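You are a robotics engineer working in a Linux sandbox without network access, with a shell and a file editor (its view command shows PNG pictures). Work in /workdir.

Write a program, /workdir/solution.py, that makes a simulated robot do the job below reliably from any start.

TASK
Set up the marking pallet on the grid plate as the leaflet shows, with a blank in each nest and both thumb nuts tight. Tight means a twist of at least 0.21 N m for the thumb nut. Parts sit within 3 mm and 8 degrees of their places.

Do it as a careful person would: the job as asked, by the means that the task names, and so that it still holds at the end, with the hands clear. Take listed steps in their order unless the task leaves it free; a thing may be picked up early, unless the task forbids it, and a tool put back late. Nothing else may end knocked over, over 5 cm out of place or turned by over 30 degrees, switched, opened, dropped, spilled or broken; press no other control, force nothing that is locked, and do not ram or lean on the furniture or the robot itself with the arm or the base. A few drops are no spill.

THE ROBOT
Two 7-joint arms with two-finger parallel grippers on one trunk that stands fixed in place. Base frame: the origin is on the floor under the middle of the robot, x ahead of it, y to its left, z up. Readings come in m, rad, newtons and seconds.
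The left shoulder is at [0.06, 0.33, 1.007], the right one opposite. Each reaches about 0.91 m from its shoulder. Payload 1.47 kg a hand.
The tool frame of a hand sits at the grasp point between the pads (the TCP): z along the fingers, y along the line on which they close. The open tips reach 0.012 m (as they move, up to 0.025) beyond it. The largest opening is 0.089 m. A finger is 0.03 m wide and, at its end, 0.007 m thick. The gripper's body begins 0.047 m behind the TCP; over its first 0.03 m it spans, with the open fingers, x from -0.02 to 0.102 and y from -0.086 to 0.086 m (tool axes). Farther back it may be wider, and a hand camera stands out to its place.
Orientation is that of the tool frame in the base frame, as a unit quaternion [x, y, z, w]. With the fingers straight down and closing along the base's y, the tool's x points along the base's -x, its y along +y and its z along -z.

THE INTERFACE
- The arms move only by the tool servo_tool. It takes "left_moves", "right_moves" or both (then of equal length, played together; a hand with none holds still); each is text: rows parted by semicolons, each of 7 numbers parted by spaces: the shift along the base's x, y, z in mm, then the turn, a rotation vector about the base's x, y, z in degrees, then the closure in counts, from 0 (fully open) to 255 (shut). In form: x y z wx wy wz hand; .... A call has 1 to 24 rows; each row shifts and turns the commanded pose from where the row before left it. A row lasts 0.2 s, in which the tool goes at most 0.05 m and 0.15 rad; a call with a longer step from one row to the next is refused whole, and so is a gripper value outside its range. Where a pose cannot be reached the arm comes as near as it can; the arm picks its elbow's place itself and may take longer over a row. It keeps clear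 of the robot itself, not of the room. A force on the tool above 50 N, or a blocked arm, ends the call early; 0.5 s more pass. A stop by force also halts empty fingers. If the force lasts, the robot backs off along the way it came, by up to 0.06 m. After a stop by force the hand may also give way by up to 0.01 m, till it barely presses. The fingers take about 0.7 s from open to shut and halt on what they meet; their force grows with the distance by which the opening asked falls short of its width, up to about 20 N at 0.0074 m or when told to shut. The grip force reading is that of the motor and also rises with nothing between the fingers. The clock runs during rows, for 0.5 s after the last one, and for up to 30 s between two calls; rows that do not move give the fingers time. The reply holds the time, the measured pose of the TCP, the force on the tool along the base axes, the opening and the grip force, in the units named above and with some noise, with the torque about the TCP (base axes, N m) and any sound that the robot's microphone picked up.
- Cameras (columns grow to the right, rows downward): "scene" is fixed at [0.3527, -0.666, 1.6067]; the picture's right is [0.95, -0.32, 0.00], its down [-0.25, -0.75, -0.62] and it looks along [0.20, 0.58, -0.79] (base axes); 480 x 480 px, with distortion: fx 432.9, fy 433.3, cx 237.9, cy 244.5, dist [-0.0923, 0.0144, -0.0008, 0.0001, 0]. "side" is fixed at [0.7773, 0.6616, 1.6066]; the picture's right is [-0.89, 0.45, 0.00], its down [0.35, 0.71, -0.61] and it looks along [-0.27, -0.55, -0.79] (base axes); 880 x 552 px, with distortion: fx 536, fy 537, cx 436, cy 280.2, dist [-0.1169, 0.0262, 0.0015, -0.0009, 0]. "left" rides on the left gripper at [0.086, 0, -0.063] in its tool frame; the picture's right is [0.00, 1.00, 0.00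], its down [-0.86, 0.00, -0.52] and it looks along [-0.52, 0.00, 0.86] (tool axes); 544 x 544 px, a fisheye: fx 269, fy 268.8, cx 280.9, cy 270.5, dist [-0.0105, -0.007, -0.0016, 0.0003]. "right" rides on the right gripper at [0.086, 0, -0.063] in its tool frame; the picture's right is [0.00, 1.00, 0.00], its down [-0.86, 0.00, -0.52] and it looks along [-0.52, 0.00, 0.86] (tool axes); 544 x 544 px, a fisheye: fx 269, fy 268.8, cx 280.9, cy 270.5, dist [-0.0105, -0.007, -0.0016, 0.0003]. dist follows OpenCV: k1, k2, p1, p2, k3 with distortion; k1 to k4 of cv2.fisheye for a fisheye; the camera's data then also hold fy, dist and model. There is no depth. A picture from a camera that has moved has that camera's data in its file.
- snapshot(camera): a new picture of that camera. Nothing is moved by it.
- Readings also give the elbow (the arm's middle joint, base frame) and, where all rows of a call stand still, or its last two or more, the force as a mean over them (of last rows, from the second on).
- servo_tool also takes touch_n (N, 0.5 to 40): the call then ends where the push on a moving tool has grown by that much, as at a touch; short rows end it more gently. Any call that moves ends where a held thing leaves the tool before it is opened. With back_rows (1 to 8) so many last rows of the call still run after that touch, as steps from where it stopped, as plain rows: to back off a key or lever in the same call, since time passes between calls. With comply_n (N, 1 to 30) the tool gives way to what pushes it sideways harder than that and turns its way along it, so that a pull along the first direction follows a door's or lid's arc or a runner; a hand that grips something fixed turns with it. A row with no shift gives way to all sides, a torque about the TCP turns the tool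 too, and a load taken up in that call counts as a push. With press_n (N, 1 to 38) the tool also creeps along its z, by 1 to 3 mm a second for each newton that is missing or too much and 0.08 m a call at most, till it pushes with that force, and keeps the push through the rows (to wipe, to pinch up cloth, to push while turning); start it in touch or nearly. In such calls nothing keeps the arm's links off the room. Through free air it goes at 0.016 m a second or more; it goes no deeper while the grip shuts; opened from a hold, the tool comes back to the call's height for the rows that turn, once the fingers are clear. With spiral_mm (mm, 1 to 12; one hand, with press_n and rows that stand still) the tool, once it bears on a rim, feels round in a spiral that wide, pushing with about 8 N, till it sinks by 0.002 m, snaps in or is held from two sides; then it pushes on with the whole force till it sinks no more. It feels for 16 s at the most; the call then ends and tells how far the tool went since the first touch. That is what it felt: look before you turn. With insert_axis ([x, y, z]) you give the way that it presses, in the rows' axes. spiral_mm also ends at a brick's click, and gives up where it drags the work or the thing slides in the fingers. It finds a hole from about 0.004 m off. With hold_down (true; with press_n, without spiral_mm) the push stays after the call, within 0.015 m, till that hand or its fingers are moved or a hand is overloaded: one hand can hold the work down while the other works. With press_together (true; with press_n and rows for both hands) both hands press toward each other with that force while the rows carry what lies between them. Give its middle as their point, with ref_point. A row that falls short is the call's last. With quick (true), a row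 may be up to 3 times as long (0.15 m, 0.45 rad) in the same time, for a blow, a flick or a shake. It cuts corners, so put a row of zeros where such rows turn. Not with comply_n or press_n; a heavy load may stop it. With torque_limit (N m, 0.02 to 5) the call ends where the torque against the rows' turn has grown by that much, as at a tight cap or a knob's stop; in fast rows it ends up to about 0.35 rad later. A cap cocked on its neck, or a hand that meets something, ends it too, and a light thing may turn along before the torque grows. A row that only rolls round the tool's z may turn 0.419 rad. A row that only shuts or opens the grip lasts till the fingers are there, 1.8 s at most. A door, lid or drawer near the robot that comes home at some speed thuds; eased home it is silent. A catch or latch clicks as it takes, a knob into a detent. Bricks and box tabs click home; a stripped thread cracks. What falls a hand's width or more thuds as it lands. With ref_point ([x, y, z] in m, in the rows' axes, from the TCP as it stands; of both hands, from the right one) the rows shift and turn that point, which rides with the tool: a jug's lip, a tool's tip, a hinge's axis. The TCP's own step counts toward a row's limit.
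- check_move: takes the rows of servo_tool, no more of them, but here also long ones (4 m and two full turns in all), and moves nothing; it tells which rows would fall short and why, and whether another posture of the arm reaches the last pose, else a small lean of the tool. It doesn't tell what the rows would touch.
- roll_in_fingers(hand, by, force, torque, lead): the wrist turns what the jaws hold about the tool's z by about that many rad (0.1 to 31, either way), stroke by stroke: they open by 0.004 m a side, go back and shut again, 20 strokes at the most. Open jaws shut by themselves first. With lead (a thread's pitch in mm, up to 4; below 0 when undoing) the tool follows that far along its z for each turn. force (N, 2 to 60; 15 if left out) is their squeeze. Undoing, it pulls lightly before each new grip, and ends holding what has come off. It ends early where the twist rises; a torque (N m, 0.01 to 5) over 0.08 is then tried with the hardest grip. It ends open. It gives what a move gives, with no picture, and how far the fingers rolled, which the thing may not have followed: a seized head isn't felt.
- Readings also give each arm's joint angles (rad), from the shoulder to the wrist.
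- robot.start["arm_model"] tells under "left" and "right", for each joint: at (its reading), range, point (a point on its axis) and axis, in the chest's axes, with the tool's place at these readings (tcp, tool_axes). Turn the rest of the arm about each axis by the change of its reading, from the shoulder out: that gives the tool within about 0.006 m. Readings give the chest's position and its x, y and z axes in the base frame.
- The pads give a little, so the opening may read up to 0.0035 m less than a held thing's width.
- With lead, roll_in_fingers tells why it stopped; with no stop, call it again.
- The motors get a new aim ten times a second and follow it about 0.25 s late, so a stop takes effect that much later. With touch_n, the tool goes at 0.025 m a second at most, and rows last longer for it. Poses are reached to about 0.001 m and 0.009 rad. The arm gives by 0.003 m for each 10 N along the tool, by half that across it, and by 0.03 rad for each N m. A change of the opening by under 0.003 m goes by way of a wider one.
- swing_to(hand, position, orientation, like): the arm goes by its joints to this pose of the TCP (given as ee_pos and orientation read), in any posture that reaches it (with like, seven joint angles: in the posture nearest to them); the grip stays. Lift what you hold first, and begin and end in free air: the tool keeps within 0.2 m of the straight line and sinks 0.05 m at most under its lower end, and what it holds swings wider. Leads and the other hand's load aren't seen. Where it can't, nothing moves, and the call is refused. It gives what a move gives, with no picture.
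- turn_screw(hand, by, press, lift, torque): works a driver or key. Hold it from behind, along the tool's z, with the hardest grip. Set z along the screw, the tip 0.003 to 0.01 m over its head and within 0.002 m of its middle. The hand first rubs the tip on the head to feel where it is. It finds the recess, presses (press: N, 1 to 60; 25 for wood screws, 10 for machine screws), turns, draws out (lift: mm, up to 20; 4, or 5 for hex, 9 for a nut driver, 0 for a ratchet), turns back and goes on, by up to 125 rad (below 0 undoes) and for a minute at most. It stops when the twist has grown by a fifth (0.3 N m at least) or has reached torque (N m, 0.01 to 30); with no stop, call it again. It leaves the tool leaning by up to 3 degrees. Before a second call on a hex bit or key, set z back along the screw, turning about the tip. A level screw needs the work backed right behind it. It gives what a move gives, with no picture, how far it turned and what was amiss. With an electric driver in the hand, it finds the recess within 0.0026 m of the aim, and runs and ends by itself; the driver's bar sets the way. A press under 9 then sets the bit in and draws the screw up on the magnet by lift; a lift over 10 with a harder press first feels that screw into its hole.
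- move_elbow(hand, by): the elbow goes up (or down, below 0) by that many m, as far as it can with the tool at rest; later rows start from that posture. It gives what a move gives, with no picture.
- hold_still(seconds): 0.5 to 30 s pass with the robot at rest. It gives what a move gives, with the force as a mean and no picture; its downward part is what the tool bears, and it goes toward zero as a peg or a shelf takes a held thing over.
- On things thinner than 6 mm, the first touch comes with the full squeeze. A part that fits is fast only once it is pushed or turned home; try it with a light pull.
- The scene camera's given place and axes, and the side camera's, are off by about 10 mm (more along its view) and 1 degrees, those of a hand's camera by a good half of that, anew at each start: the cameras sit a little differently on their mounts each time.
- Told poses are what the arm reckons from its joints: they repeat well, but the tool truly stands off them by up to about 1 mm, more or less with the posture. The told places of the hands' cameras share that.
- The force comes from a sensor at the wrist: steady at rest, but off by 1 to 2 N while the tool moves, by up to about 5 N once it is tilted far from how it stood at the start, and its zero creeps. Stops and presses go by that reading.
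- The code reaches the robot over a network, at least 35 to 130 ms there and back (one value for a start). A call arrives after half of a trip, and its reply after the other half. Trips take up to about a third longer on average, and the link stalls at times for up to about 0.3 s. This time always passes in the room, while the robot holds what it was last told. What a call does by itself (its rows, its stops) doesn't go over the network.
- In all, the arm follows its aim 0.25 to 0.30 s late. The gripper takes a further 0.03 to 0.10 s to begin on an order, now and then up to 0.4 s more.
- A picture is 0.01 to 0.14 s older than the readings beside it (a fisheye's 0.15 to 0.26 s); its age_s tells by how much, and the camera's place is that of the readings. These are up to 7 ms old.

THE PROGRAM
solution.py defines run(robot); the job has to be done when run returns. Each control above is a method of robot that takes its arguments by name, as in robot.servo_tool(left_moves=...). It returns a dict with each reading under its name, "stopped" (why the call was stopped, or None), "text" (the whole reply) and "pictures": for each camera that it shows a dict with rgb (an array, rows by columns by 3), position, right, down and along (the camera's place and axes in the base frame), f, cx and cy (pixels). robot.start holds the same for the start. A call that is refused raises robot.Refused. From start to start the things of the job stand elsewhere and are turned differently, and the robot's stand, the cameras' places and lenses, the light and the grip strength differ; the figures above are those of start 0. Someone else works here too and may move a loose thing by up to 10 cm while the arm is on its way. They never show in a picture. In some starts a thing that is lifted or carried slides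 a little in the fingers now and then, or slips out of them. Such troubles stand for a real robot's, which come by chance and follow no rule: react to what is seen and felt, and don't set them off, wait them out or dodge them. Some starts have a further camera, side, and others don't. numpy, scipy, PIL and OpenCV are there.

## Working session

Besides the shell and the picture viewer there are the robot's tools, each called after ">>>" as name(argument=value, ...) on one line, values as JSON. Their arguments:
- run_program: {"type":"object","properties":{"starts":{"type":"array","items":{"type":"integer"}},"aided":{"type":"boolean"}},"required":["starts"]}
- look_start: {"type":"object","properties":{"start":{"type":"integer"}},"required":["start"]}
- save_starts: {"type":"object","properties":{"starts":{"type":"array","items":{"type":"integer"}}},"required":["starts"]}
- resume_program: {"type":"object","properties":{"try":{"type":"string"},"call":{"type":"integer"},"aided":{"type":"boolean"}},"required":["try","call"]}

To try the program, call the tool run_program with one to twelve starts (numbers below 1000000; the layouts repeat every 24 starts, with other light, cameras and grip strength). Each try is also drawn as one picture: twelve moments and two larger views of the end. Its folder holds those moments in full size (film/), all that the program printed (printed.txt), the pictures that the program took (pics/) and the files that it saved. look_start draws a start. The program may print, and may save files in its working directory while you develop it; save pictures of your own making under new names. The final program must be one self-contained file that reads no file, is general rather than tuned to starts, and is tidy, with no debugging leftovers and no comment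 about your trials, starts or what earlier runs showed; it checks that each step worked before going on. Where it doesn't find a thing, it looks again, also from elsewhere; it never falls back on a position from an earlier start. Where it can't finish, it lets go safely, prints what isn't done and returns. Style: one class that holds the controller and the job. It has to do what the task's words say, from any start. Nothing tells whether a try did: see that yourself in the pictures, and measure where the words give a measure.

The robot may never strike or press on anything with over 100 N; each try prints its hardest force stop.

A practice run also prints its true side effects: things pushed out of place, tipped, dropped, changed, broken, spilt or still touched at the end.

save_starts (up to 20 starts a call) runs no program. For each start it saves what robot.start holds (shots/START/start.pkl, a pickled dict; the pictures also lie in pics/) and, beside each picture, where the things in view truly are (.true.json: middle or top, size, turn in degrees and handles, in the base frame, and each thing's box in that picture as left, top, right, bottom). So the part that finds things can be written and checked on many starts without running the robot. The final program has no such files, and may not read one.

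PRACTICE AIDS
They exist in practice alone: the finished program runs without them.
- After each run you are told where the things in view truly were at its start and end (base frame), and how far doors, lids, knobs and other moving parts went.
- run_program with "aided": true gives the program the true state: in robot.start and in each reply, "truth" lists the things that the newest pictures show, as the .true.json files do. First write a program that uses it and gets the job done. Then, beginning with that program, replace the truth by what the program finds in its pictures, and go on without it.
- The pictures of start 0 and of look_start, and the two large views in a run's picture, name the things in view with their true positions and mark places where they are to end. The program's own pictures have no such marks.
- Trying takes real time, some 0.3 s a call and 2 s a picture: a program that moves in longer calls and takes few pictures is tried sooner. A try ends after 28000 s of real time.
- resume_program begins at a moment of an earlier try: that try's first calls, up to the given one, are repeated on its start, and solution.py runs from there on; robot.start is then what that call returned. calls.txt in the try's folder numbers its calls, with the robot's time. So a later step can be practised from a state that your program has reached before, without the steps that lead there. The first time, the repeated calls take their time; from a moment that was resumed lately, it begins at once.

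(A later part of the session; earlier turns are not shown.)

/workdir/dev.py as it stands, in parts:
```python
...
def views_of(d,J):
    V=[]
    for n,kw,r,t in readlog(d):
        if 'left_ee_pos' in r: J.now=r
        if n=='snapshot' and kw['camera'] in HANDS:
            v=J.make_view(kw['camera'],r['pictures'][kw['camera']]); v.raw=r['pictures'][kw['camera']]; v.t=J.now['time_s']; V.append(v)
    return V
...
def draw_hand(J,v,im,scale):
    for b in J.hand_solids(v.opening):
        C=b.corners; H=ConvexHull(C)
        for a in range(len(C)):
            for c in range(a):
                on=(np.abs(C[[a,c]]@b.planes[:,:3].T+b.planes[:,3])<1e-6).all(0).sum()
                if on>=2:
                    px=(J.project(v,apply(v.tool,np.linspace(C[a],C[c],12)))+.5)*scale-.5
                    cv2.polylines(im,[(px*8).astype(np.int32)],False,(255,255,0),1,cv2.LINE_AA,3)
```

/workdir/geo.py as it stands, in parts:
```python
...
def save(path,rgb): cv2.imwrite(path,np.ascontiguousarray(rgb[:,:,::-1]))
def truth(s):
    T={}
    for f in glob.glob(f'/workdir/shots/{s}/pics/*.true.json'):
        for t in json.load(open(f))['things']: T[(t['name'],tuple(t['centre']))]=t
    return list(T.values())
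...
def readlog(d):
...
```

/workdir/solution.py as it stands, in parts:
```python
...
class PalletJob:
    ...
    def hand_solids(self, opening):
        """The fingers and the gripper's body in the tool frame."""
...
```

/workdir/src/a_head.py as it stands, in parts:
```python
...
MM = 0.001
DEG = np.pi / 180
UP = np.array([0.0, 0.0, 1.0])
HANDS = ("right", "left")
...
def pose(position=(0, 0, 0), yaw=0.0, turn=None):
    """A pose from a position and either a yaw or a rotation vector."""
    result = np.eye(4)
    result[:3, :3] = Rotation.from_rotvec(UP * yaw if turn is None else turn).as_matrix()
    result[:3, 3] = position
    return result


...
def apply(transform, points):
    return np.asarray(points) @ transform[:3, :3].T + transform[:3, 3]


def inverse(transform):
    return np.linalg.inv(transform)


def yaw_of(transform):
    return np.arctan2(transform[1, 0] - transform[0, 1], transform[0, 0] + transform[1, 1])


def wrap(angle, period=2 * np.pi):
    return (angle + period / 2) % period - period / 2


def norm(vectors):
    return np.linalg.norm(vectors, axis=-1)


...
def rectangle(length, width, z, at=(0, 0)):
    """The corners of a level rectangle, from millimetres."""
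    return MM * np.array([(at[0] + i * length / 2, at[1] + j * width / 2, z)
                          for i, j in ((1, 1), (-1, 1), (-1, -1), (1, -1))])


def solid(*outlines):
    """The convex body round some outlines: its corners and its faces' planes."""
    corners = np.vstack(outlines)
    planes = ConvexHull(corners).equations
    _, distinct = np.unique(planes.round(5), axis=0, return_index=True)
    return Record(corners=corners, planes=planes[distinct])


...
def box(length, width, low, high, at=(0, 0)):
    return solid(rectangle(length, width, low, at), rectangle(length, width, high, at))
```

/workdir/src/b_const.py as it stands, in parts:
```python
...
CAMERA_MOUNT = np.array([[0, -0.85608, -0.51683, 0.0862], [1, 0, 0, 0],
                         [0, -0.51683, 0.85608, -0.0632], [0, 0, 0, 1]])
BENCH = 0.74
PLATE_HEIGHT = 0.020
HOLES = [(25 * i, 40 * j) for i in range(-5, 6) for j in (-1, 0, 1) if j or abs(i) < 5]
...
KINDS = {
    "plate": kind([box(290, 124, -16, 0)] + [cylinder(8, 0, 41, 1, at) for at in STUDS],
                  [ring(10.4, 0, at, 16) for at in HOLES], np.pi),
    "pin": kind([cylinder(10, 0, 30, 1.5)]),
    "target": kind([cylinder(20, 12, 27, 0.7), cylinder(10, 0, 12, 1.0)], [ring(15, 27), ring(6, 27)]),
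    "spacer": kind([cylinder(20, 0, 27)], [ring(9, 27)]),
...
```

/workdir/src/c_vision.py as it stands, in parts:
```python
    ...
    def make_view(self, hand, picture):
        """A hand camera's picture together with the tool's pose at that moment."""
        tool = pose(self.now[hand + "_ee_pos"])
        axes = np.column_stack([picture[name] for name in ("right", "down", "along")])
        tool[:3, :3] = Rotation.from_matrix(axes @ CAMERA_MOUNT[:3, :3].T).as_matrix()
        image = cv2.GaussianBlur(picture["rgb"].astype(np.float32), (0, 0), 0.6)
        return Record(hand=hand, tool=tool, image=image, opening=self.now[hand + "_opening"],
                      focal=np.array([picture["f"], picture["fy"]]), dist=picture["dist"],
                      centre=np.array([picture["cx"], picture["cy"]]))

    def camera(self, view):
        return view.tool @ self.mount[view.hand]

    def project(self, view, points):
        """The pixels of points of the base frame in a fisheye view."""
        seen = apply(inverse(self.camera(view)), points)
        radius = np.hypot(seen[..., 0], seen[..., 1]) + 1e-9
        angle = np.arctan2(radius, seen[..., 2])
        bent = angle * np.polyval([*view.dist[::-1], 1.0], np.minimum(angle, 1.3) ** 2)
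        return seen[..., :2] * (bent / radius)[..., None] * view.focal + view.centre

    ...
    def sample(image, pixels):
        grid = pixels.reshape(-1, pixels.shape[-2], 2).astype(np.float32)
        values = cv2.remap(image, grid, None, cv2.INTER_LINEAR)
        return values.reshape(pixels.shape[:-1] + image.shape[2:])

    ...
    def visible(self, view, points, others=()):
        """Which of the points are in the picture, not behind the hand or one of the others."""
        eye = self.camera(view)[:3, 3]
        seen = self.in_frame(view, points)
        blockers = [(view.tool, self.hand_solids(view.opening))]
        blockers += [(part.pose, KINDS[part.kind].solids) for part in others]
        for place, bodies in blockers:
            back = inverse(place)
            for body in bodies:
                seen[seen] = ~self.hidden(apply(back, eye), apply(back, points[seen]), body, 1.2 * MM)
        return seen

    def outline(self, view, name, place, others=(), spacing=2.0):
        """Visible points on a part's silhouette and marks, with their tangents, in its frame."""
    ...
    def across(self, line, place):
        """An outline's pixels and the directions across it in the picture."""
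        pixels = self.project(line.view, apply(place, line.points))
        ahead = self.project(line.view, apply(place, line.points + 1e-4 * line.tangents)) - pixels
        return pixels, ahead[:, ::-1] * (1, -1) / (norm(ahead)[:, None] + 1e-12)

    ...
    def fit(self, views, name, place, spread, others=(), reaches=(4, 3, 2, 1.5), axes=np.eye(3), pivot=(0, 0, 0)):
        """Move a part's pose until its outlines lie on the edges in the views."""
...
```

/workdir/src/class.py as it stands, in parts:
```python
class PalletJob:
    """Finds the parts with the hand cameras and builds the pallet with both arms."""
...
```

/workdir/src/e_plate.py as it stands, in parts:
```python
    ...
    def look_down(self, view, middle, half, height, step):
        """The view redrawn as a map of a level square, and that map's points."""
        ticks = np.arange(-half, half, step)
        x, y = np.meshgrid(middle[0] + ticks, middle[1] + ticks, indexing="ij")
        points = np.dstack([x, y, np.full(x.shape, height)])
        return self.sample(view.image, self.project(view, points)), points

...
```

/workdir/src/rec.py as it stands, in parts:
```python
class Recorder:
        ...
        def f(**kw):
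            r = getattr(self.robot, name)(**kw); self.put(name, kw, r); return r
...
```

View /workdir/v/a.png

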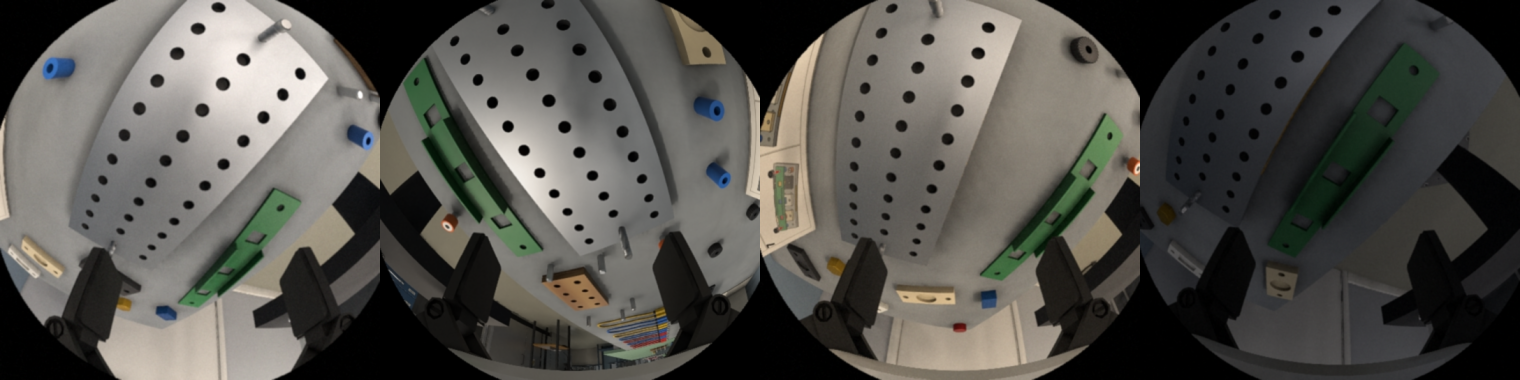

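```bash
cd /workdir && cat > t7.py <<'E'
from dev import *
for s,i in ((1,13),(5,9),(8,12),(11,14),(3,9)):
    J=PalletJob(); V=views_of(f'runs/007_start{s}',J); v=V[i]
    tr=[x for x in truth(s) if x['name']=='grid plate'][0]; P=pose([*tr['centre'][:2],0.76],tr['yaw']*DEG)
    picture, points = J.look_down(v, J.camera(v)[:2, 3], 0.36, .76, MM)
    grey = picture.mean(2)
    ra = cv2.morphologyEx(grey, cv2.MORPH_CLOSE, cv2.getStructuringElement(cv2.MORPH_ELLIPSE, (17, 17)))
    _, _, sizes, middles = cv2.connectedComponentsWithStats((grey < 0.6 * ra).astype(np.uint8))
    H=points[0,0,:2]+middles[:,::-1]*MM; l=apply(inverse(P),np.c_[H,np.full(len(H),.76)])*1000
    on=(abs(l[:,0])<140)&(abs(l[:,1])<55)&(sizes[:,4]>20); print(s,on.sum(),sizes[on,4][:12],l[on][:4,:2].ravel(),v.focal,v.centre,v.image.shape)
E
python3 t7.py
```

```text
1 28 [486809    103    104    104    107    109    112    106    106    105    109    110] [  14.05  -34.   -115.31   42.18  -86.25   41.99  -57.22   41.92] [269.  268.8] [280.9 270.5] (544, 544, 3)
5 31 [486386     98     98     98     99     98    104    100    100     98     99    100] [  29.59   -1.4  -133.54  -33.6  -105.64  -33.46  -78.14  -33.39] [269.  268.8] [280.9 270.5] (544, 544, 3)
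8 32 [488024     86     93     93     98     95     96     95     96     96     98     97] [  70.7   -38.63 -136.93  -42.38 -109.38  -42.17  -82.19  -42.1 ] [269.  268.8] [280.9 270.5] (544, 544, 3)
11 33 [501007     96     96     97    100     99     96     98     96     96     97     95] [  0.29 -10.17 133.31 -45.46 106.01 -44.94  78.34 -44.31] [269.  268.8] [280.9 270.5] (544, 544, 3)
3 32 [487730     72     74     72     78     79     75     80     78     82     79     71] [-59.    -6.56 118.55  40.41  93.33  40.76  68.18  40.9 ] [269.  268.8] [280.9 270.5] (544, 544, 3)
```

```bash
cd /workdir && cat > src/d_hand.py <<'E'
    # ------------------------------------------------------------------ the hand's own shape

    @staticmethod
    def tip_length(opening):
        """How far the finger tips reach beyond the TCP; the fingers swing on 55 mm links."""
        return np.sqrt(0.055 ** 2 - (opening / 2 - 0.009) ** 2) - 0.030

    def hand_shape(self, opening):
        """The hand in the tool frame: what its camera can see of it, and points all over it."""
        width = round(opening / MM)
        if width not in self.hand_shapes:
            half, tip = width / 2, self.tip_length(width * MM) / MM
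            fingers, knuckles = [], []
            for side in (-1, 1):
                fingers += [box(31, 7, tip - 16, tip, (0, side * (half + 3.5))),
                            box(31, 11.5, tip - 42, tip - 14.5, (0, side * (half + 5.75)))]
                knuckles += [solid(rectangle(32, 15, tip - 38, (0, side * (half + 7.5))),
                                   rectangle(34, 44, tip - 76, (0, side * (half + 22))),
                                   rectangle(30, 48, -85, (0, side * 24)))]
            body = solid(rectangle(48, 98, -45), rectangle(76, 92, -150))
            rest = [box(90, 90, -250, -150), box(30, 34, -116, -75, (-46, 0)), box(42, 32, -100, -56, (93, 0))]
            points = [skin(part, 4 * MM) for part in fingers] + [skin(part, 8 * MM) for part in knuckles]
            points += [skin(part, 14 * MM) for part in [body] + rest]
            self.hand_shapes[width] = Record(solids=fingers + knuckles + [body], points=np.vstack(points),
                                             tips=np.vstack([part.corners for part in fingers[::2]]))
        return self.hand_shapes[width]

E
python3 - <<'E'
s=open('src/a_head.py').read()
s=s.rstrip('\n')+'''


def skin(body, spacing):
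    """A convex body's corners and points about so far apart on the lines between them."""
    corners = body.corners
    shares = np.linspace(0, 1, int(norm(np.ptp(corners, axis=0)) / spacing) + 2)[:, None, None, None]
    points = (corners[:, None] * shares + corners[None] * (1 - shares)).reshape(-1, 3)
    depth = (points @ body.planes[:, :3].T + body.planes[:, 3]).max(1)
    points = np.vstack([corners, points[depth > -1e-6]])
    _, distinct = np.unique(np.round(points / spacing), axis=0, return_index=True)
    return points[np.union1d(distinct, np.arange(len(corners)))]


'''
open('src/a_head.py','w').write(s)
s=open('src/c_vision.py').read().replace("self.hand_solids(view.opening)","self.hand_shape(view.opening).solids"); open('src/c_vision.py','w').write(s)
s=open('dev.py').read().replace("J.hand_solids(v.opening)","J.hand_shape(v.opening).solids"); open('dev.py','w').write(s)
E
cat > src/e_plate.py <<'E'
    # ------------------------------------------------------------------ the plate and the cameras

    def spot_plate(self, view):
        """The bare plate's pose from the grid of dark holes in one view, or None."""
        eye, ticks = self.camera(view)[:3, 3], np.arange(-0.4, 0.4, MM)
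        x, y = np.meshgrid(eye[0] + ticks, eye[1] + ticks)
        grey = self.sample(view.image, self.project(view, np.dstack([x, y, np.full(x.shape, PLATE_TOP)]))).mean(2)
        around = cv2.morphologyEx(grey, cv2.MORPH_CLOSE, cv2.getStructuringElement(cv2.MORPH_ELLIPSE, (19, 19)))
        _, _, sizes, middles = cv2.connectedComponentsWithStats((grey < 0.6 * around).astype(np.uint8))
        round_spots = (sizes[:, 4] > 30) & (sizes[:, 2:4].max(1) < 18) & (sizes[:, 4] > 0.5 * sizes[:, 2:4].max(1) ** 2)
        holes = (middles[round_spots] * MM + ticks[0]) @ (1, 1j)
        grid = MM * np.array(HOLES) @ (1, 1j)
        best, best_count = None, FEWEST_HOLES - 1
        for first, second in np.argwhere(np.triu(np.abs(np.abs(holes[:, None] - holes) - 0.077) < 0.015)):
            unit = (holes[second] - holes[first]) / 0.075
            local = (holes - holes[first]) / unit
            local = local[np.hypot(wrap(local.real, 0.025), wrap(local.imag, 0.04)) < 3.5 * MM]
            if len(local) > best_count:
                counts = (np.abs(local[:, None] + grid[:, None, None] - grid).min(2) < 3.5 * MM).sum(1)
                if counts.max() > best_count:
                    best, best_count = (holes[first] - grid[counts.argmax()] * unit, unit), counts.max()
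        if best is None:
            return None
        middle, unit = best
        guess = pose(eye + np.array([middle.real, middle.imag, PLATE_TOP - eye[2]]) / abs(unit), np.angle(unit))
        fits = [self.fit([view], "plate", guess @ pose((0.025 * columns, 0, 0)), [0.01] * 3 + [0.03] * 3, reaches=WIDE_REACH)
                for columns in ((0,) if best_count > 28 else (-1, 0, 1))]
        best = max(fits, key=lambda fit: fit.support)
        return best if best.support > 0.6 else None

    def calibrate(self, sightings):
        """Correct the cameras' mounts so that all sightings agree on one level plate."""
        corners = rectangle(250, 80, 0)

        def unpack(values):
            mounts = {hand: CAMERA_MOUNT @ pose(values[6 * i:6 * i + 3], turn=values[6 * i + 3:6 * i + 6])
                      for i, hand in enumerate(HANDS)}
            return mounts, pose(values[12:15], values[15])

        def misfit(values):
            mounts, plate = unpack(values)
            errors = [values[:12] / np.tile([0.006, 0.006, 0.012] + [0.015] * 3, 2), (values[14:15] - PLATE_TOP) / (0.3 * MM)]
            for view, in_camera in sightings:
                seen = view.tool @ mounts[view.hand] @ in_camera
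                half_turns = np.round((yaw_of(seen) - yaw_of(plate)) / np.pi)
                error = apply(seen, corners) - apply(plate @ pose(yaw=np.pi * half_turns), corners)
                error /= 0.4 * MM * max(1.0, norm(in_camera[:3, 3]) / 0.18) ** 2
                errors += [error.mean(0), (error - error.mean(0)).ravel()]
            return np.concatenate(errors)

        view, in_camera = min(sightings, key=lambda sighting: norm(sighting[1][:3, 3]))
        first = self.camera(view) @ in_camera
        result = least_squares(misfit, [0] * 12 + [*first[:3, 3], yaw_of(first)], x_scale=MM, loss="cauchy", f_scale=3)
        self.mount, plate = unpack(result.x)
        return plate

    def stripe_evidence(self, views, plate):
        """Above 0 if the yellow stripe is on the plate's front, below 0 if it is on its back."""
        evidence = 0.0
        for sign in (1, -1):
            points = apply(plate, [(x, -0.062 * sign, -0.008) for x in np.linspace(-0.05, 0.05, 21)])
            for view in views:
                seen = self.visible(view, points, [Record(kind="plate", pose=plate)])
                if seen.sum() > 5:
                    pixels = self.project(view, points[seen])
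                    height = norm(self.project(view, points[seen] + 0.008 * UP) - pixels).mean()
                    red, green, blue = np.median(self.sample(self.tints(view), pixels[None])[0], axis=0)
                    evidence += sign * np.clip(height - 1.5, 0, 4) * np.clip(((red + green) / 2 - blue - 0.35) / 0.25, -1, 1)
        return evidence

E
cat > src/f_search.py <<'E'
    # ------------------------------------------------------------------ finding things

    def tints(self, view):
        """The view's colours as logarithms of their ratio to the bench's colour."""
        if view.tints is None:
            logs = np.log(view.image + 4)
            spots = np.mgrid[0.3:0.85:0.01, -0.55:0.55:0.01, BENCH:1:1].reshape(3, -1).T
            colours = self.sample(logs, self.project(view, spots[self.visible(view, spots)])[None])[0]
            view.tints = logs - np.median(colours, axis=0).astype(np.float32)
        return view.tints

E
python3 - <<'E'
s=open('/workdir/src/b_const.py').read()
s=s.replace("PLATE_HEIGHT = 0.020","PLATE_TOP = BENCH + 0.020")+"FEWEST_HOLES = 16\nWIDE_REACH = (8, 6, 4, 3, 2, 1.5)\n"
open('/workdir/src/b_const.py','w').write(s)
s=open('/workdir/src/c_vision.py').read().replace('image=image, opening','image=image, tints=None, grain=None, opening'); open('/workdir/src/c_vision.py','w').write(s)
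E
cat > t1.py <<'E'
from dev import *
import time,pickle
for s in map(int,sys.argv[1:]):
    d=f'runs/007_start{s}'
    J=PalletJob(); V=views_of(d,J); t=time.time()
    tr=[x for x in truth(s) if x['name']=='grid plate'][0]
    P=pose([*tr['centre'][:2],0.76],tr['yaw']*DEG)
    F=[J.spot_plate(v) for v in V]
    sight=[(v,inverse(J.camera(v))@f.pose) for v,f in zip(V,F) if f]
    Q=J.calibrate(sight); e=(Q[:3,3]-P[:3,3])*1000
    res=[norm((J.camera(v)@c)[:3,3]-Q[:3,3])*1000 for v,c in sight]
    ev=J.stripe_evidence(V,P)
    print(s,''.join(str(int(f.support*10)) if f else '-' for f in F),e,round(wrap(yaw_of(Q)-yaw_of(P),np.pi)/DEG,1),np.round(res,1),np.concatenate([(inverse(CAMERA_MOUNT)@J.mount[h])[:3,3] for h in HANDS]).round(3)*1000,round(ev,1),round(time.time()-t))
    if ev<0 or abs(wrap(yaw_of(Q)-yaw_of(P)))>1: Q=Q@pose(yaw=np.pi)
    pickle.dump((J.mount,Q),open(d+'/cal.pkl','wb'))
E
python3 t1.py 0 1 3 5 7 8 > v/o1 & python3 t1.py 10 11 13 15 19 22; wait; cat v/o1
```

```text
10 -7--787-88887877 [-0.29 -0.07  0.12] 0.3 [0.8 0.2 1.1 0.8 0.4 0.2 0.5 0.5 0.8 0.3 0.7 1.5] [ 2.  1.  2. -2. -5. -1.] 0.0 3
11 -8--897-99998997 [ 0.91 -0.8   0.22] -0.4 [ 0.5  1.1  0.7 26.8  0.3  0.3  0.5  0.4  0.3  0.2  0.3  0.2] [ 3.  4. 16.  0. -1.  1.] 0.0 3
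13 888--9--99989998 [-0.3   0.06  0.03] 0.1 [0.5 0.7 2.5 0.1 0.3 0.3 0.1 0.4 0.3 0.2 0.2 0.4] [ 1.  1. -6.  3. -1.  3.] 0.0 3
15 898-89--99989999 [-0.52  0.2  -0.  ] -0.0 [0.5 0.7 2.8 0.5 0.7 0.4 0.2 0.2 0.3 0.2 0.3 0.4 0.4] [-0. -1. -4.  1.  1.  2.] 0.0 3
19 88--96-998799988 [-0.3   0.26 -0.05] 0.4 [ 0.8  1.2  0.4 49.8  9.6  0.1  0.1  0.3  0.2  0.2  0.2  0.3  0.3] [-2.  7.  5.  2. -0. -9.] 2.7 3
22 -8---8--99988988 [-0.13 -0.23  0.04] -0.5 [0.2 0.1 0.2 0.1 0.2 0.2 0.6 0.5 0.3 0.7] [ 0.  1.  4.  3.  2. -6.] 0.0 2
0 -8---8--88979997 [-1.18  0.6  -0.21] 0.1 [2.2 0.3 0.6 0.4 0.3 0.7 0.6 0.9 1.  1.3] [-5.  0. -0.  3. -6. -3.] 0.0 2
1 -6--797-99998888 [ 0.59  0.42 -0.02] 0.2 [ 5.8  0.4  0.5 24.9  0.6  0.2  0.4  0.4  0.7  0.2  0.5  0.5] [-3. -5. 24.  3.  3.  5.] 0.0 3
3 97--87--88889998 [ 0.51 -0.3   0.25] -0.2 [0.6 4.3 0.8 2.7 1.  0.5 1.2 1.1 0.7 0.2 1.  0.8] [-3. -1.  2. -6.  3.  5.] 0.0 3
5 888-97--99998888 [ 0.73 -0.36 -0.01] 0.2 [0.6 2.1 4.  0.3 5.9 0.1 0.4 0.7 0.8 0.4 0.3 0.3 0.4] [-1. -8. -1. -1.  1. 18.] 0.0 3
7 -8--899-99998888 [-0.15  0.51  0.01] -0.4 [0.3 0.8 1.  5.8 0.6 0.3 1.1 0.4 0.7 0.5 0.7 1. ] [ 2. -2. -6. -4. -0. -9.] 0.0 3
8 -8---8--88889887 [-0.27  0.33  0.17] -0.1 [0.6 1.  0.7 0.2 0.4 0.6 0.5 0.3 0.5 0.5] [-2. -1. 15.  1.  1.  0.] 0.0 2
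```

```bash
cd /workdir
sed -i 's/-0.062 \* sign/-0.0635 * sign/' src/e_plate.py
cat >> dev.py <<'E'
import pickle
def load(s,start=True):
    d=f'runs/007_start{s}'; J=PalletJob(); V=views_of(d,J); J.mount,P=pickle.load(open(d+'/cal.pkl','rb'))
    J.now=readlog(d)[0][2]; S=[J.make_view(h,J.now['pictures'][h]) for h in HANDS]
    return J,V+S,P
def show(v,gain=None): return np.clip(v.image*(gain or 120/np.median(v.image[100:400,100:440])),0,255).astype(np.uint8)
E
cat > t7.py <<'E'
from dev import *
ims=[]
for s in (3,0,22):
    J,V,P=load(s)
    ims+=[show(V[16]),show(V[17])] if s==3 else [show(V[17])]
save('v/a.png',grid(ims,4))
E
python3 t7.py
```

```text
(no output)
```

View /workdir/v/a.png

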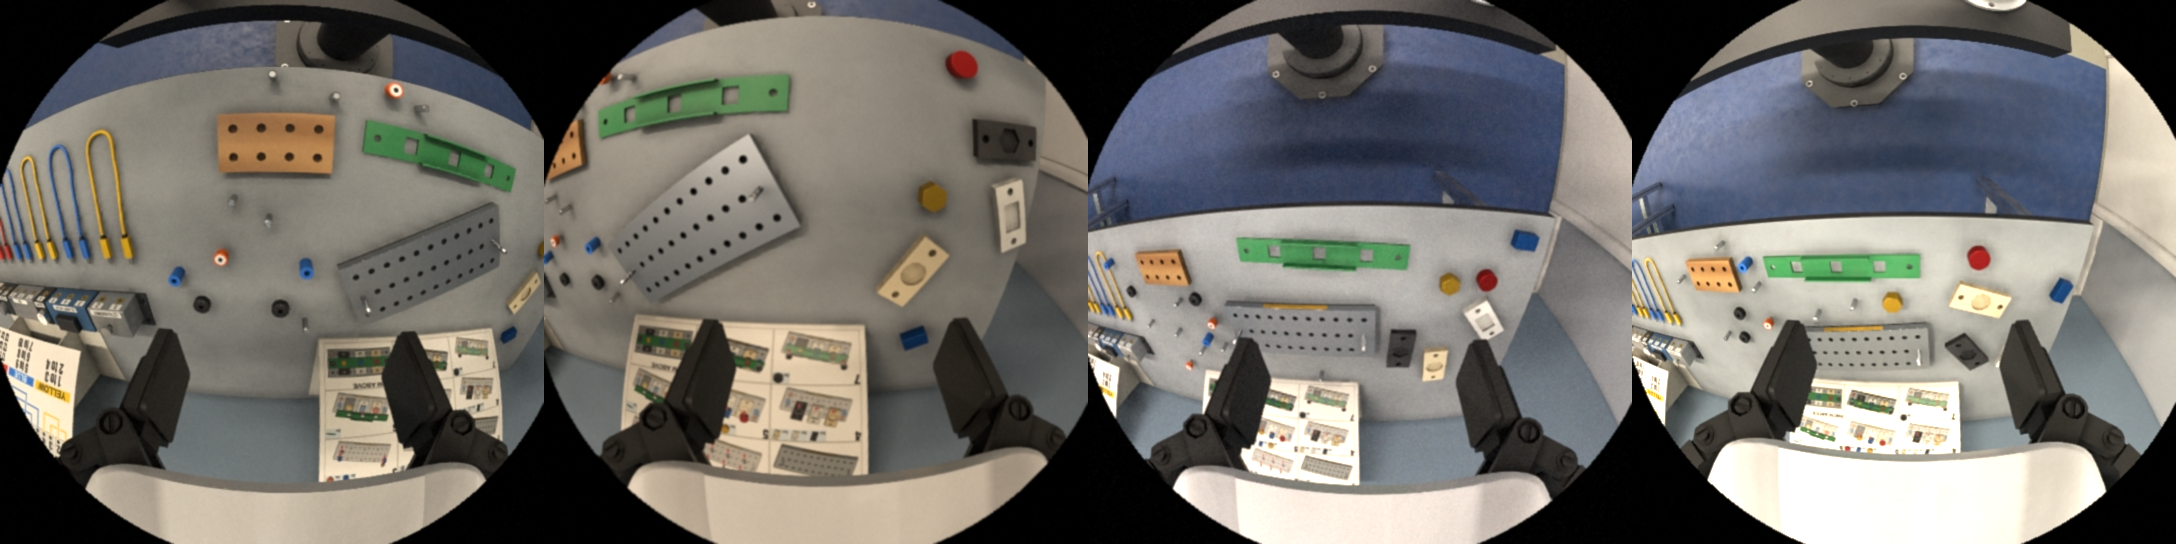

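```bash
cd /workdir && cat > t7.py <<'E'
from dev import *
from scipy.optimize import minimize
ims=[]
for s in (3,0,22,19):
    J,V,P=load(s); vs=[V[i] for i in (16,17,0,4,5,1)]
    def plane(p,u,w):
        x0,yaw,tilt=p; T=pose([x0,0.05,.74],yaw)
        return apply(T,np.dstack([w*np.cos(tilt),u,w*np.sin(tilt)]))
    u,w=np.meshgrid(np.arange(-.12,.12,.004),np.arange(.02,.2,.004))
    def cost(p):
        X=plane(p,u,w).reshape(-1,3); A=[];M=[]
        for v in vs:
            a=np.log(J.sample(v.image,J.project(v,X)[None])[0].mean(1)+5).reshape(u.shape); a=cv2.GaussianBlur(a,(0,0),.8)-cv2.GaussianBlur(a,(0,0),4); A.append(a.ravel()); M.append(J.visible(v,X))
        c=0
        for i in range(len(vs)):
            for j in range(i):
                m=M[i]&M[j]
                if m.sum()>200: c-=m.mean()*np.corrcoef(A[i][m],A[j][m])[0,1]
        return c
    x0=min(np.arange(.66,.98,.008),key=lambda x:cost([x,0,55*DEG]))
    r=minimize(cost,[x0,0,55*DEG],method='Nelder-Mead',options=dict(initial_simplex=np.array([x0,0,55*DEG])+np.vstack([np.zeros(3),np.diag([.01,.05,.05])]),maxfev=120))
    print(s,r.x[0].round(4),r.x[1:]/DEG,r.fun,P[:3,3])
    u,w=np.meshgrid(np.arange(.3,-.3,-.0015),np.arange(.4,-.05,-.0015)); X=plane(r.x,u,w).reshape(-1,3); acc=0;n=0
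    for v in V:
        m=J.visible(v,X); acc=acc+m[:,None]*J.sample(show(v).astype(np.float32),J.project(v,X).reshape(u.shape+(2,))).reshape(-1,3); n=n+m
    im=(acc/np.maximum(n,1)[:,None]).reshape(u.shape+(3,)).astype(np.uint8)
    im[::3,(np.arange(0,.6,.1)/.0015).astype(int)]=(255,0,0); im[(np.arange(0,.45,.1)/.0015).astype(int),::3]=(255,0,0); ims.append(im)
save('v/a.png',grid(ims,4))
E
python3 t7.py
```

```text
3 0.6831 [-0.58 59.71] -2.358707725483893 [0.52 0.05 0.76]
0 0.8603 [ 1.36 54.72] -2.7160530484943908 [0.7  0.04 0.76]
22 0.8575 [ 2.34 54.68] -2.545601931162299 [0.74 0.11 0.76]
19 0.7702 [ 0.12 57.08] -2.591056256622516 [0.51 0.06 0.76]
```

View /workdir/v/a.png

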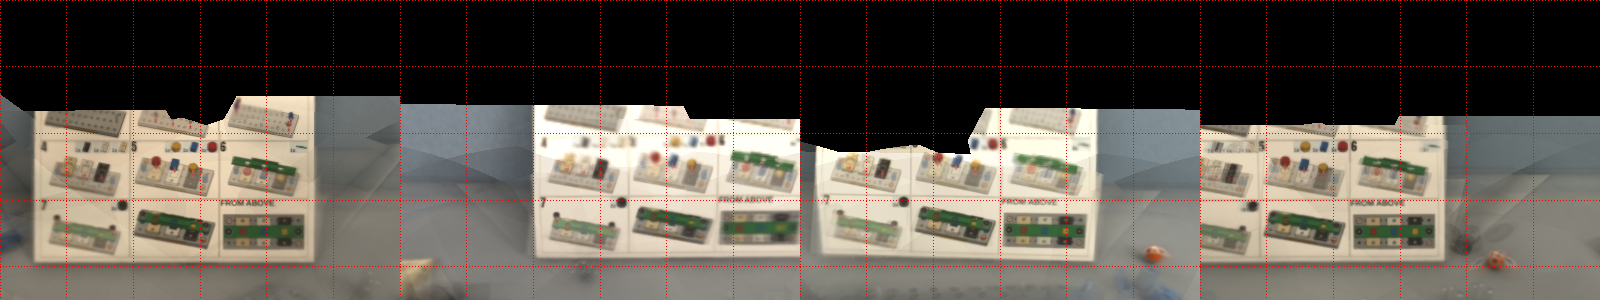

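```bash
cd /workdir && cat >> dev.py <<'E'
NAMES={'locating pin':'pin','camera target':'target','cylinder cap':'round blank','spool cover':'oblong blank','gland blank':'hexagon blank','marking mask':'mask','grid plate':'plate','mask spacer':'spacer'}
def parts_of(s):
    return [Record(kind=NAMES.get(t['name'],t['name']),pose=pose([*t['centre'][:2],0.76 if t['name']=='grid plate' else 0.74],t['yaw']*DEG)) for t in truth(s)]
ALL=(0,1,3,5,7,8,10,11,13,15,19,22)
E
cat > t8.py <<'E'
from dev import *
from collections import defaultdict
D=defaultdict(list)
for s in ALL:
    J,V,P=load(s); parts=parts_of(s)
    print(s,round(J.stripe_evidence(V,P),1),end='; ')
    if s==3: parts+=[Record(kind='nut',pose=pose([*c,.74])) for c in ((.613,-.1905),(.612,-.318))]+[Record(kind='spacer',pose=pose([*c,.74])) for c in ((.537,-.157),(.550,-.351))]
    for p in parts:
        for v in V[:8]+V[16:]:
            if norm(J.camera(v)[:3,3]-p.pose[:3,3])>0.42: continue
            l=J.outline(v,p.kind,p.pose,[q for q in parts if q is not p and norm(q.pose[:3,3]-p.pose[:3,3])<.1]); m=l.loops==len(KINDS[p.kind].marks)
            if m.sum()<10: continue
            px,n=J.across(l,p.pose); c=J.project(v,apply(p.pose,KINDS[p.kind].solids[0].corners.mean(0))); sg=np.sign(((c-px)*n).sum(1))[:,None]
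            for k,d in ((p.kind,2.5),('outside',-3)):
                t=J.sample(J.tints(v),(px+d*sg*n)[m][None])[0]; D[k].append(np.c_[t.mean(1),t[:,0]-t[:,1],t[:,1]-t[:,2]])
print()
for k,v in D.items(): print(f'{k:14s}',*[np.percentile(np.vstack(v)[:,i],[5,25,50,75,95]) for i in range(3)])
E
python3 t8.py
```

```text
0 6.3; 1 5.8; 3 8.8; 5 5.5; 7 2.6; 8 7.7; 10 4.2; 11 6.7; 13 5.3; 15 4.8; 19 11.4; 22 8.8; 
plate          [-0.68 -0.25 -0.05  0.18  0.52] [-0.04 -0.02 -0.01  0.01  0.17] [-0.08 -0.06 -0.04 -0.02  0.37]
outside        [-0.73 -0.4  -0.18 -0.03  0.11] [-0.03 -0.01  0.    0.01  0.03] [-0.06 -0.04 -0.02 -0.    0.01]
pin            [-0.58 -0.44 -0.31 -0.05  0.4 ] [-0.04 -0.02 -0.01  0.    0.02] [-0.07 -0.04 -0.02 -0.01  0.01]
target         [-0.9  -0.67 -0.1   0.39  0.59] [0.06 0.2  0.49 0.67 0.76] [0.02 0.09 0.28 0.52 0.74]
round nest     [-0.71 -0.21  0.14  0.32  0.41] [0.07 0.08 0.09 0.1  0.11] [0.11 0.14 0.16 0.18 0.21]
round blank    [-1.73 -1.27 -1.01 -0.79 -0.48] [0.62 1.   1.23 1.35 1.49] [-0.08 -0.03  0.    0.03  0.06]
oblong nest    [-0.45 -0.01  0.28  0.42  0.51] [0.   0.02 0.03 0.03 0.04] [-0.02  0.    0.02  0.03  0.05]
oblong blank   [-1.54 -1.14 -0.86 -0.53 -0.16] [-0.83 -0.69 -0.59 -0.45 -0.23] [-0.62 -0.56 -0.53 -0.47 -0.34]
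hexagon nest   [-1.85 -1.27 -0.97 -0.72 -0.45] [-0.01  0.01  0.03  0.04  0.06] [-0.06 -0.04 -0.01  0.01  0.04]
hexagon blank  [-1.2  -0.85 -0.5  -0.23  0.09] [0.18 0.22 0.24 0.25 0.27] [0.45 0.71 0.89 1.   1.14]
mask           [-1.43 -0.48 -0.34 -0.21 -0.06] [-0.61 -0.53 -0.46 -0.39 -0.27] [0.21 0.29 0.34 0.38 0.42]
nut            [-1.77 -1.4  -1.02 -0.84 -0.53] [-0.01  0.    0.02  0.03  0.05] [-0.04 -0.02 -0.01  0.01  0.04]
spacer         [-1.23 -0.68 -0.33 -0.09 -0.04] [-0.72 -0.5  -0.4  -0.18 -0.03] [-0.59 -0.52 -0.47 -0.27 -0.08]
```

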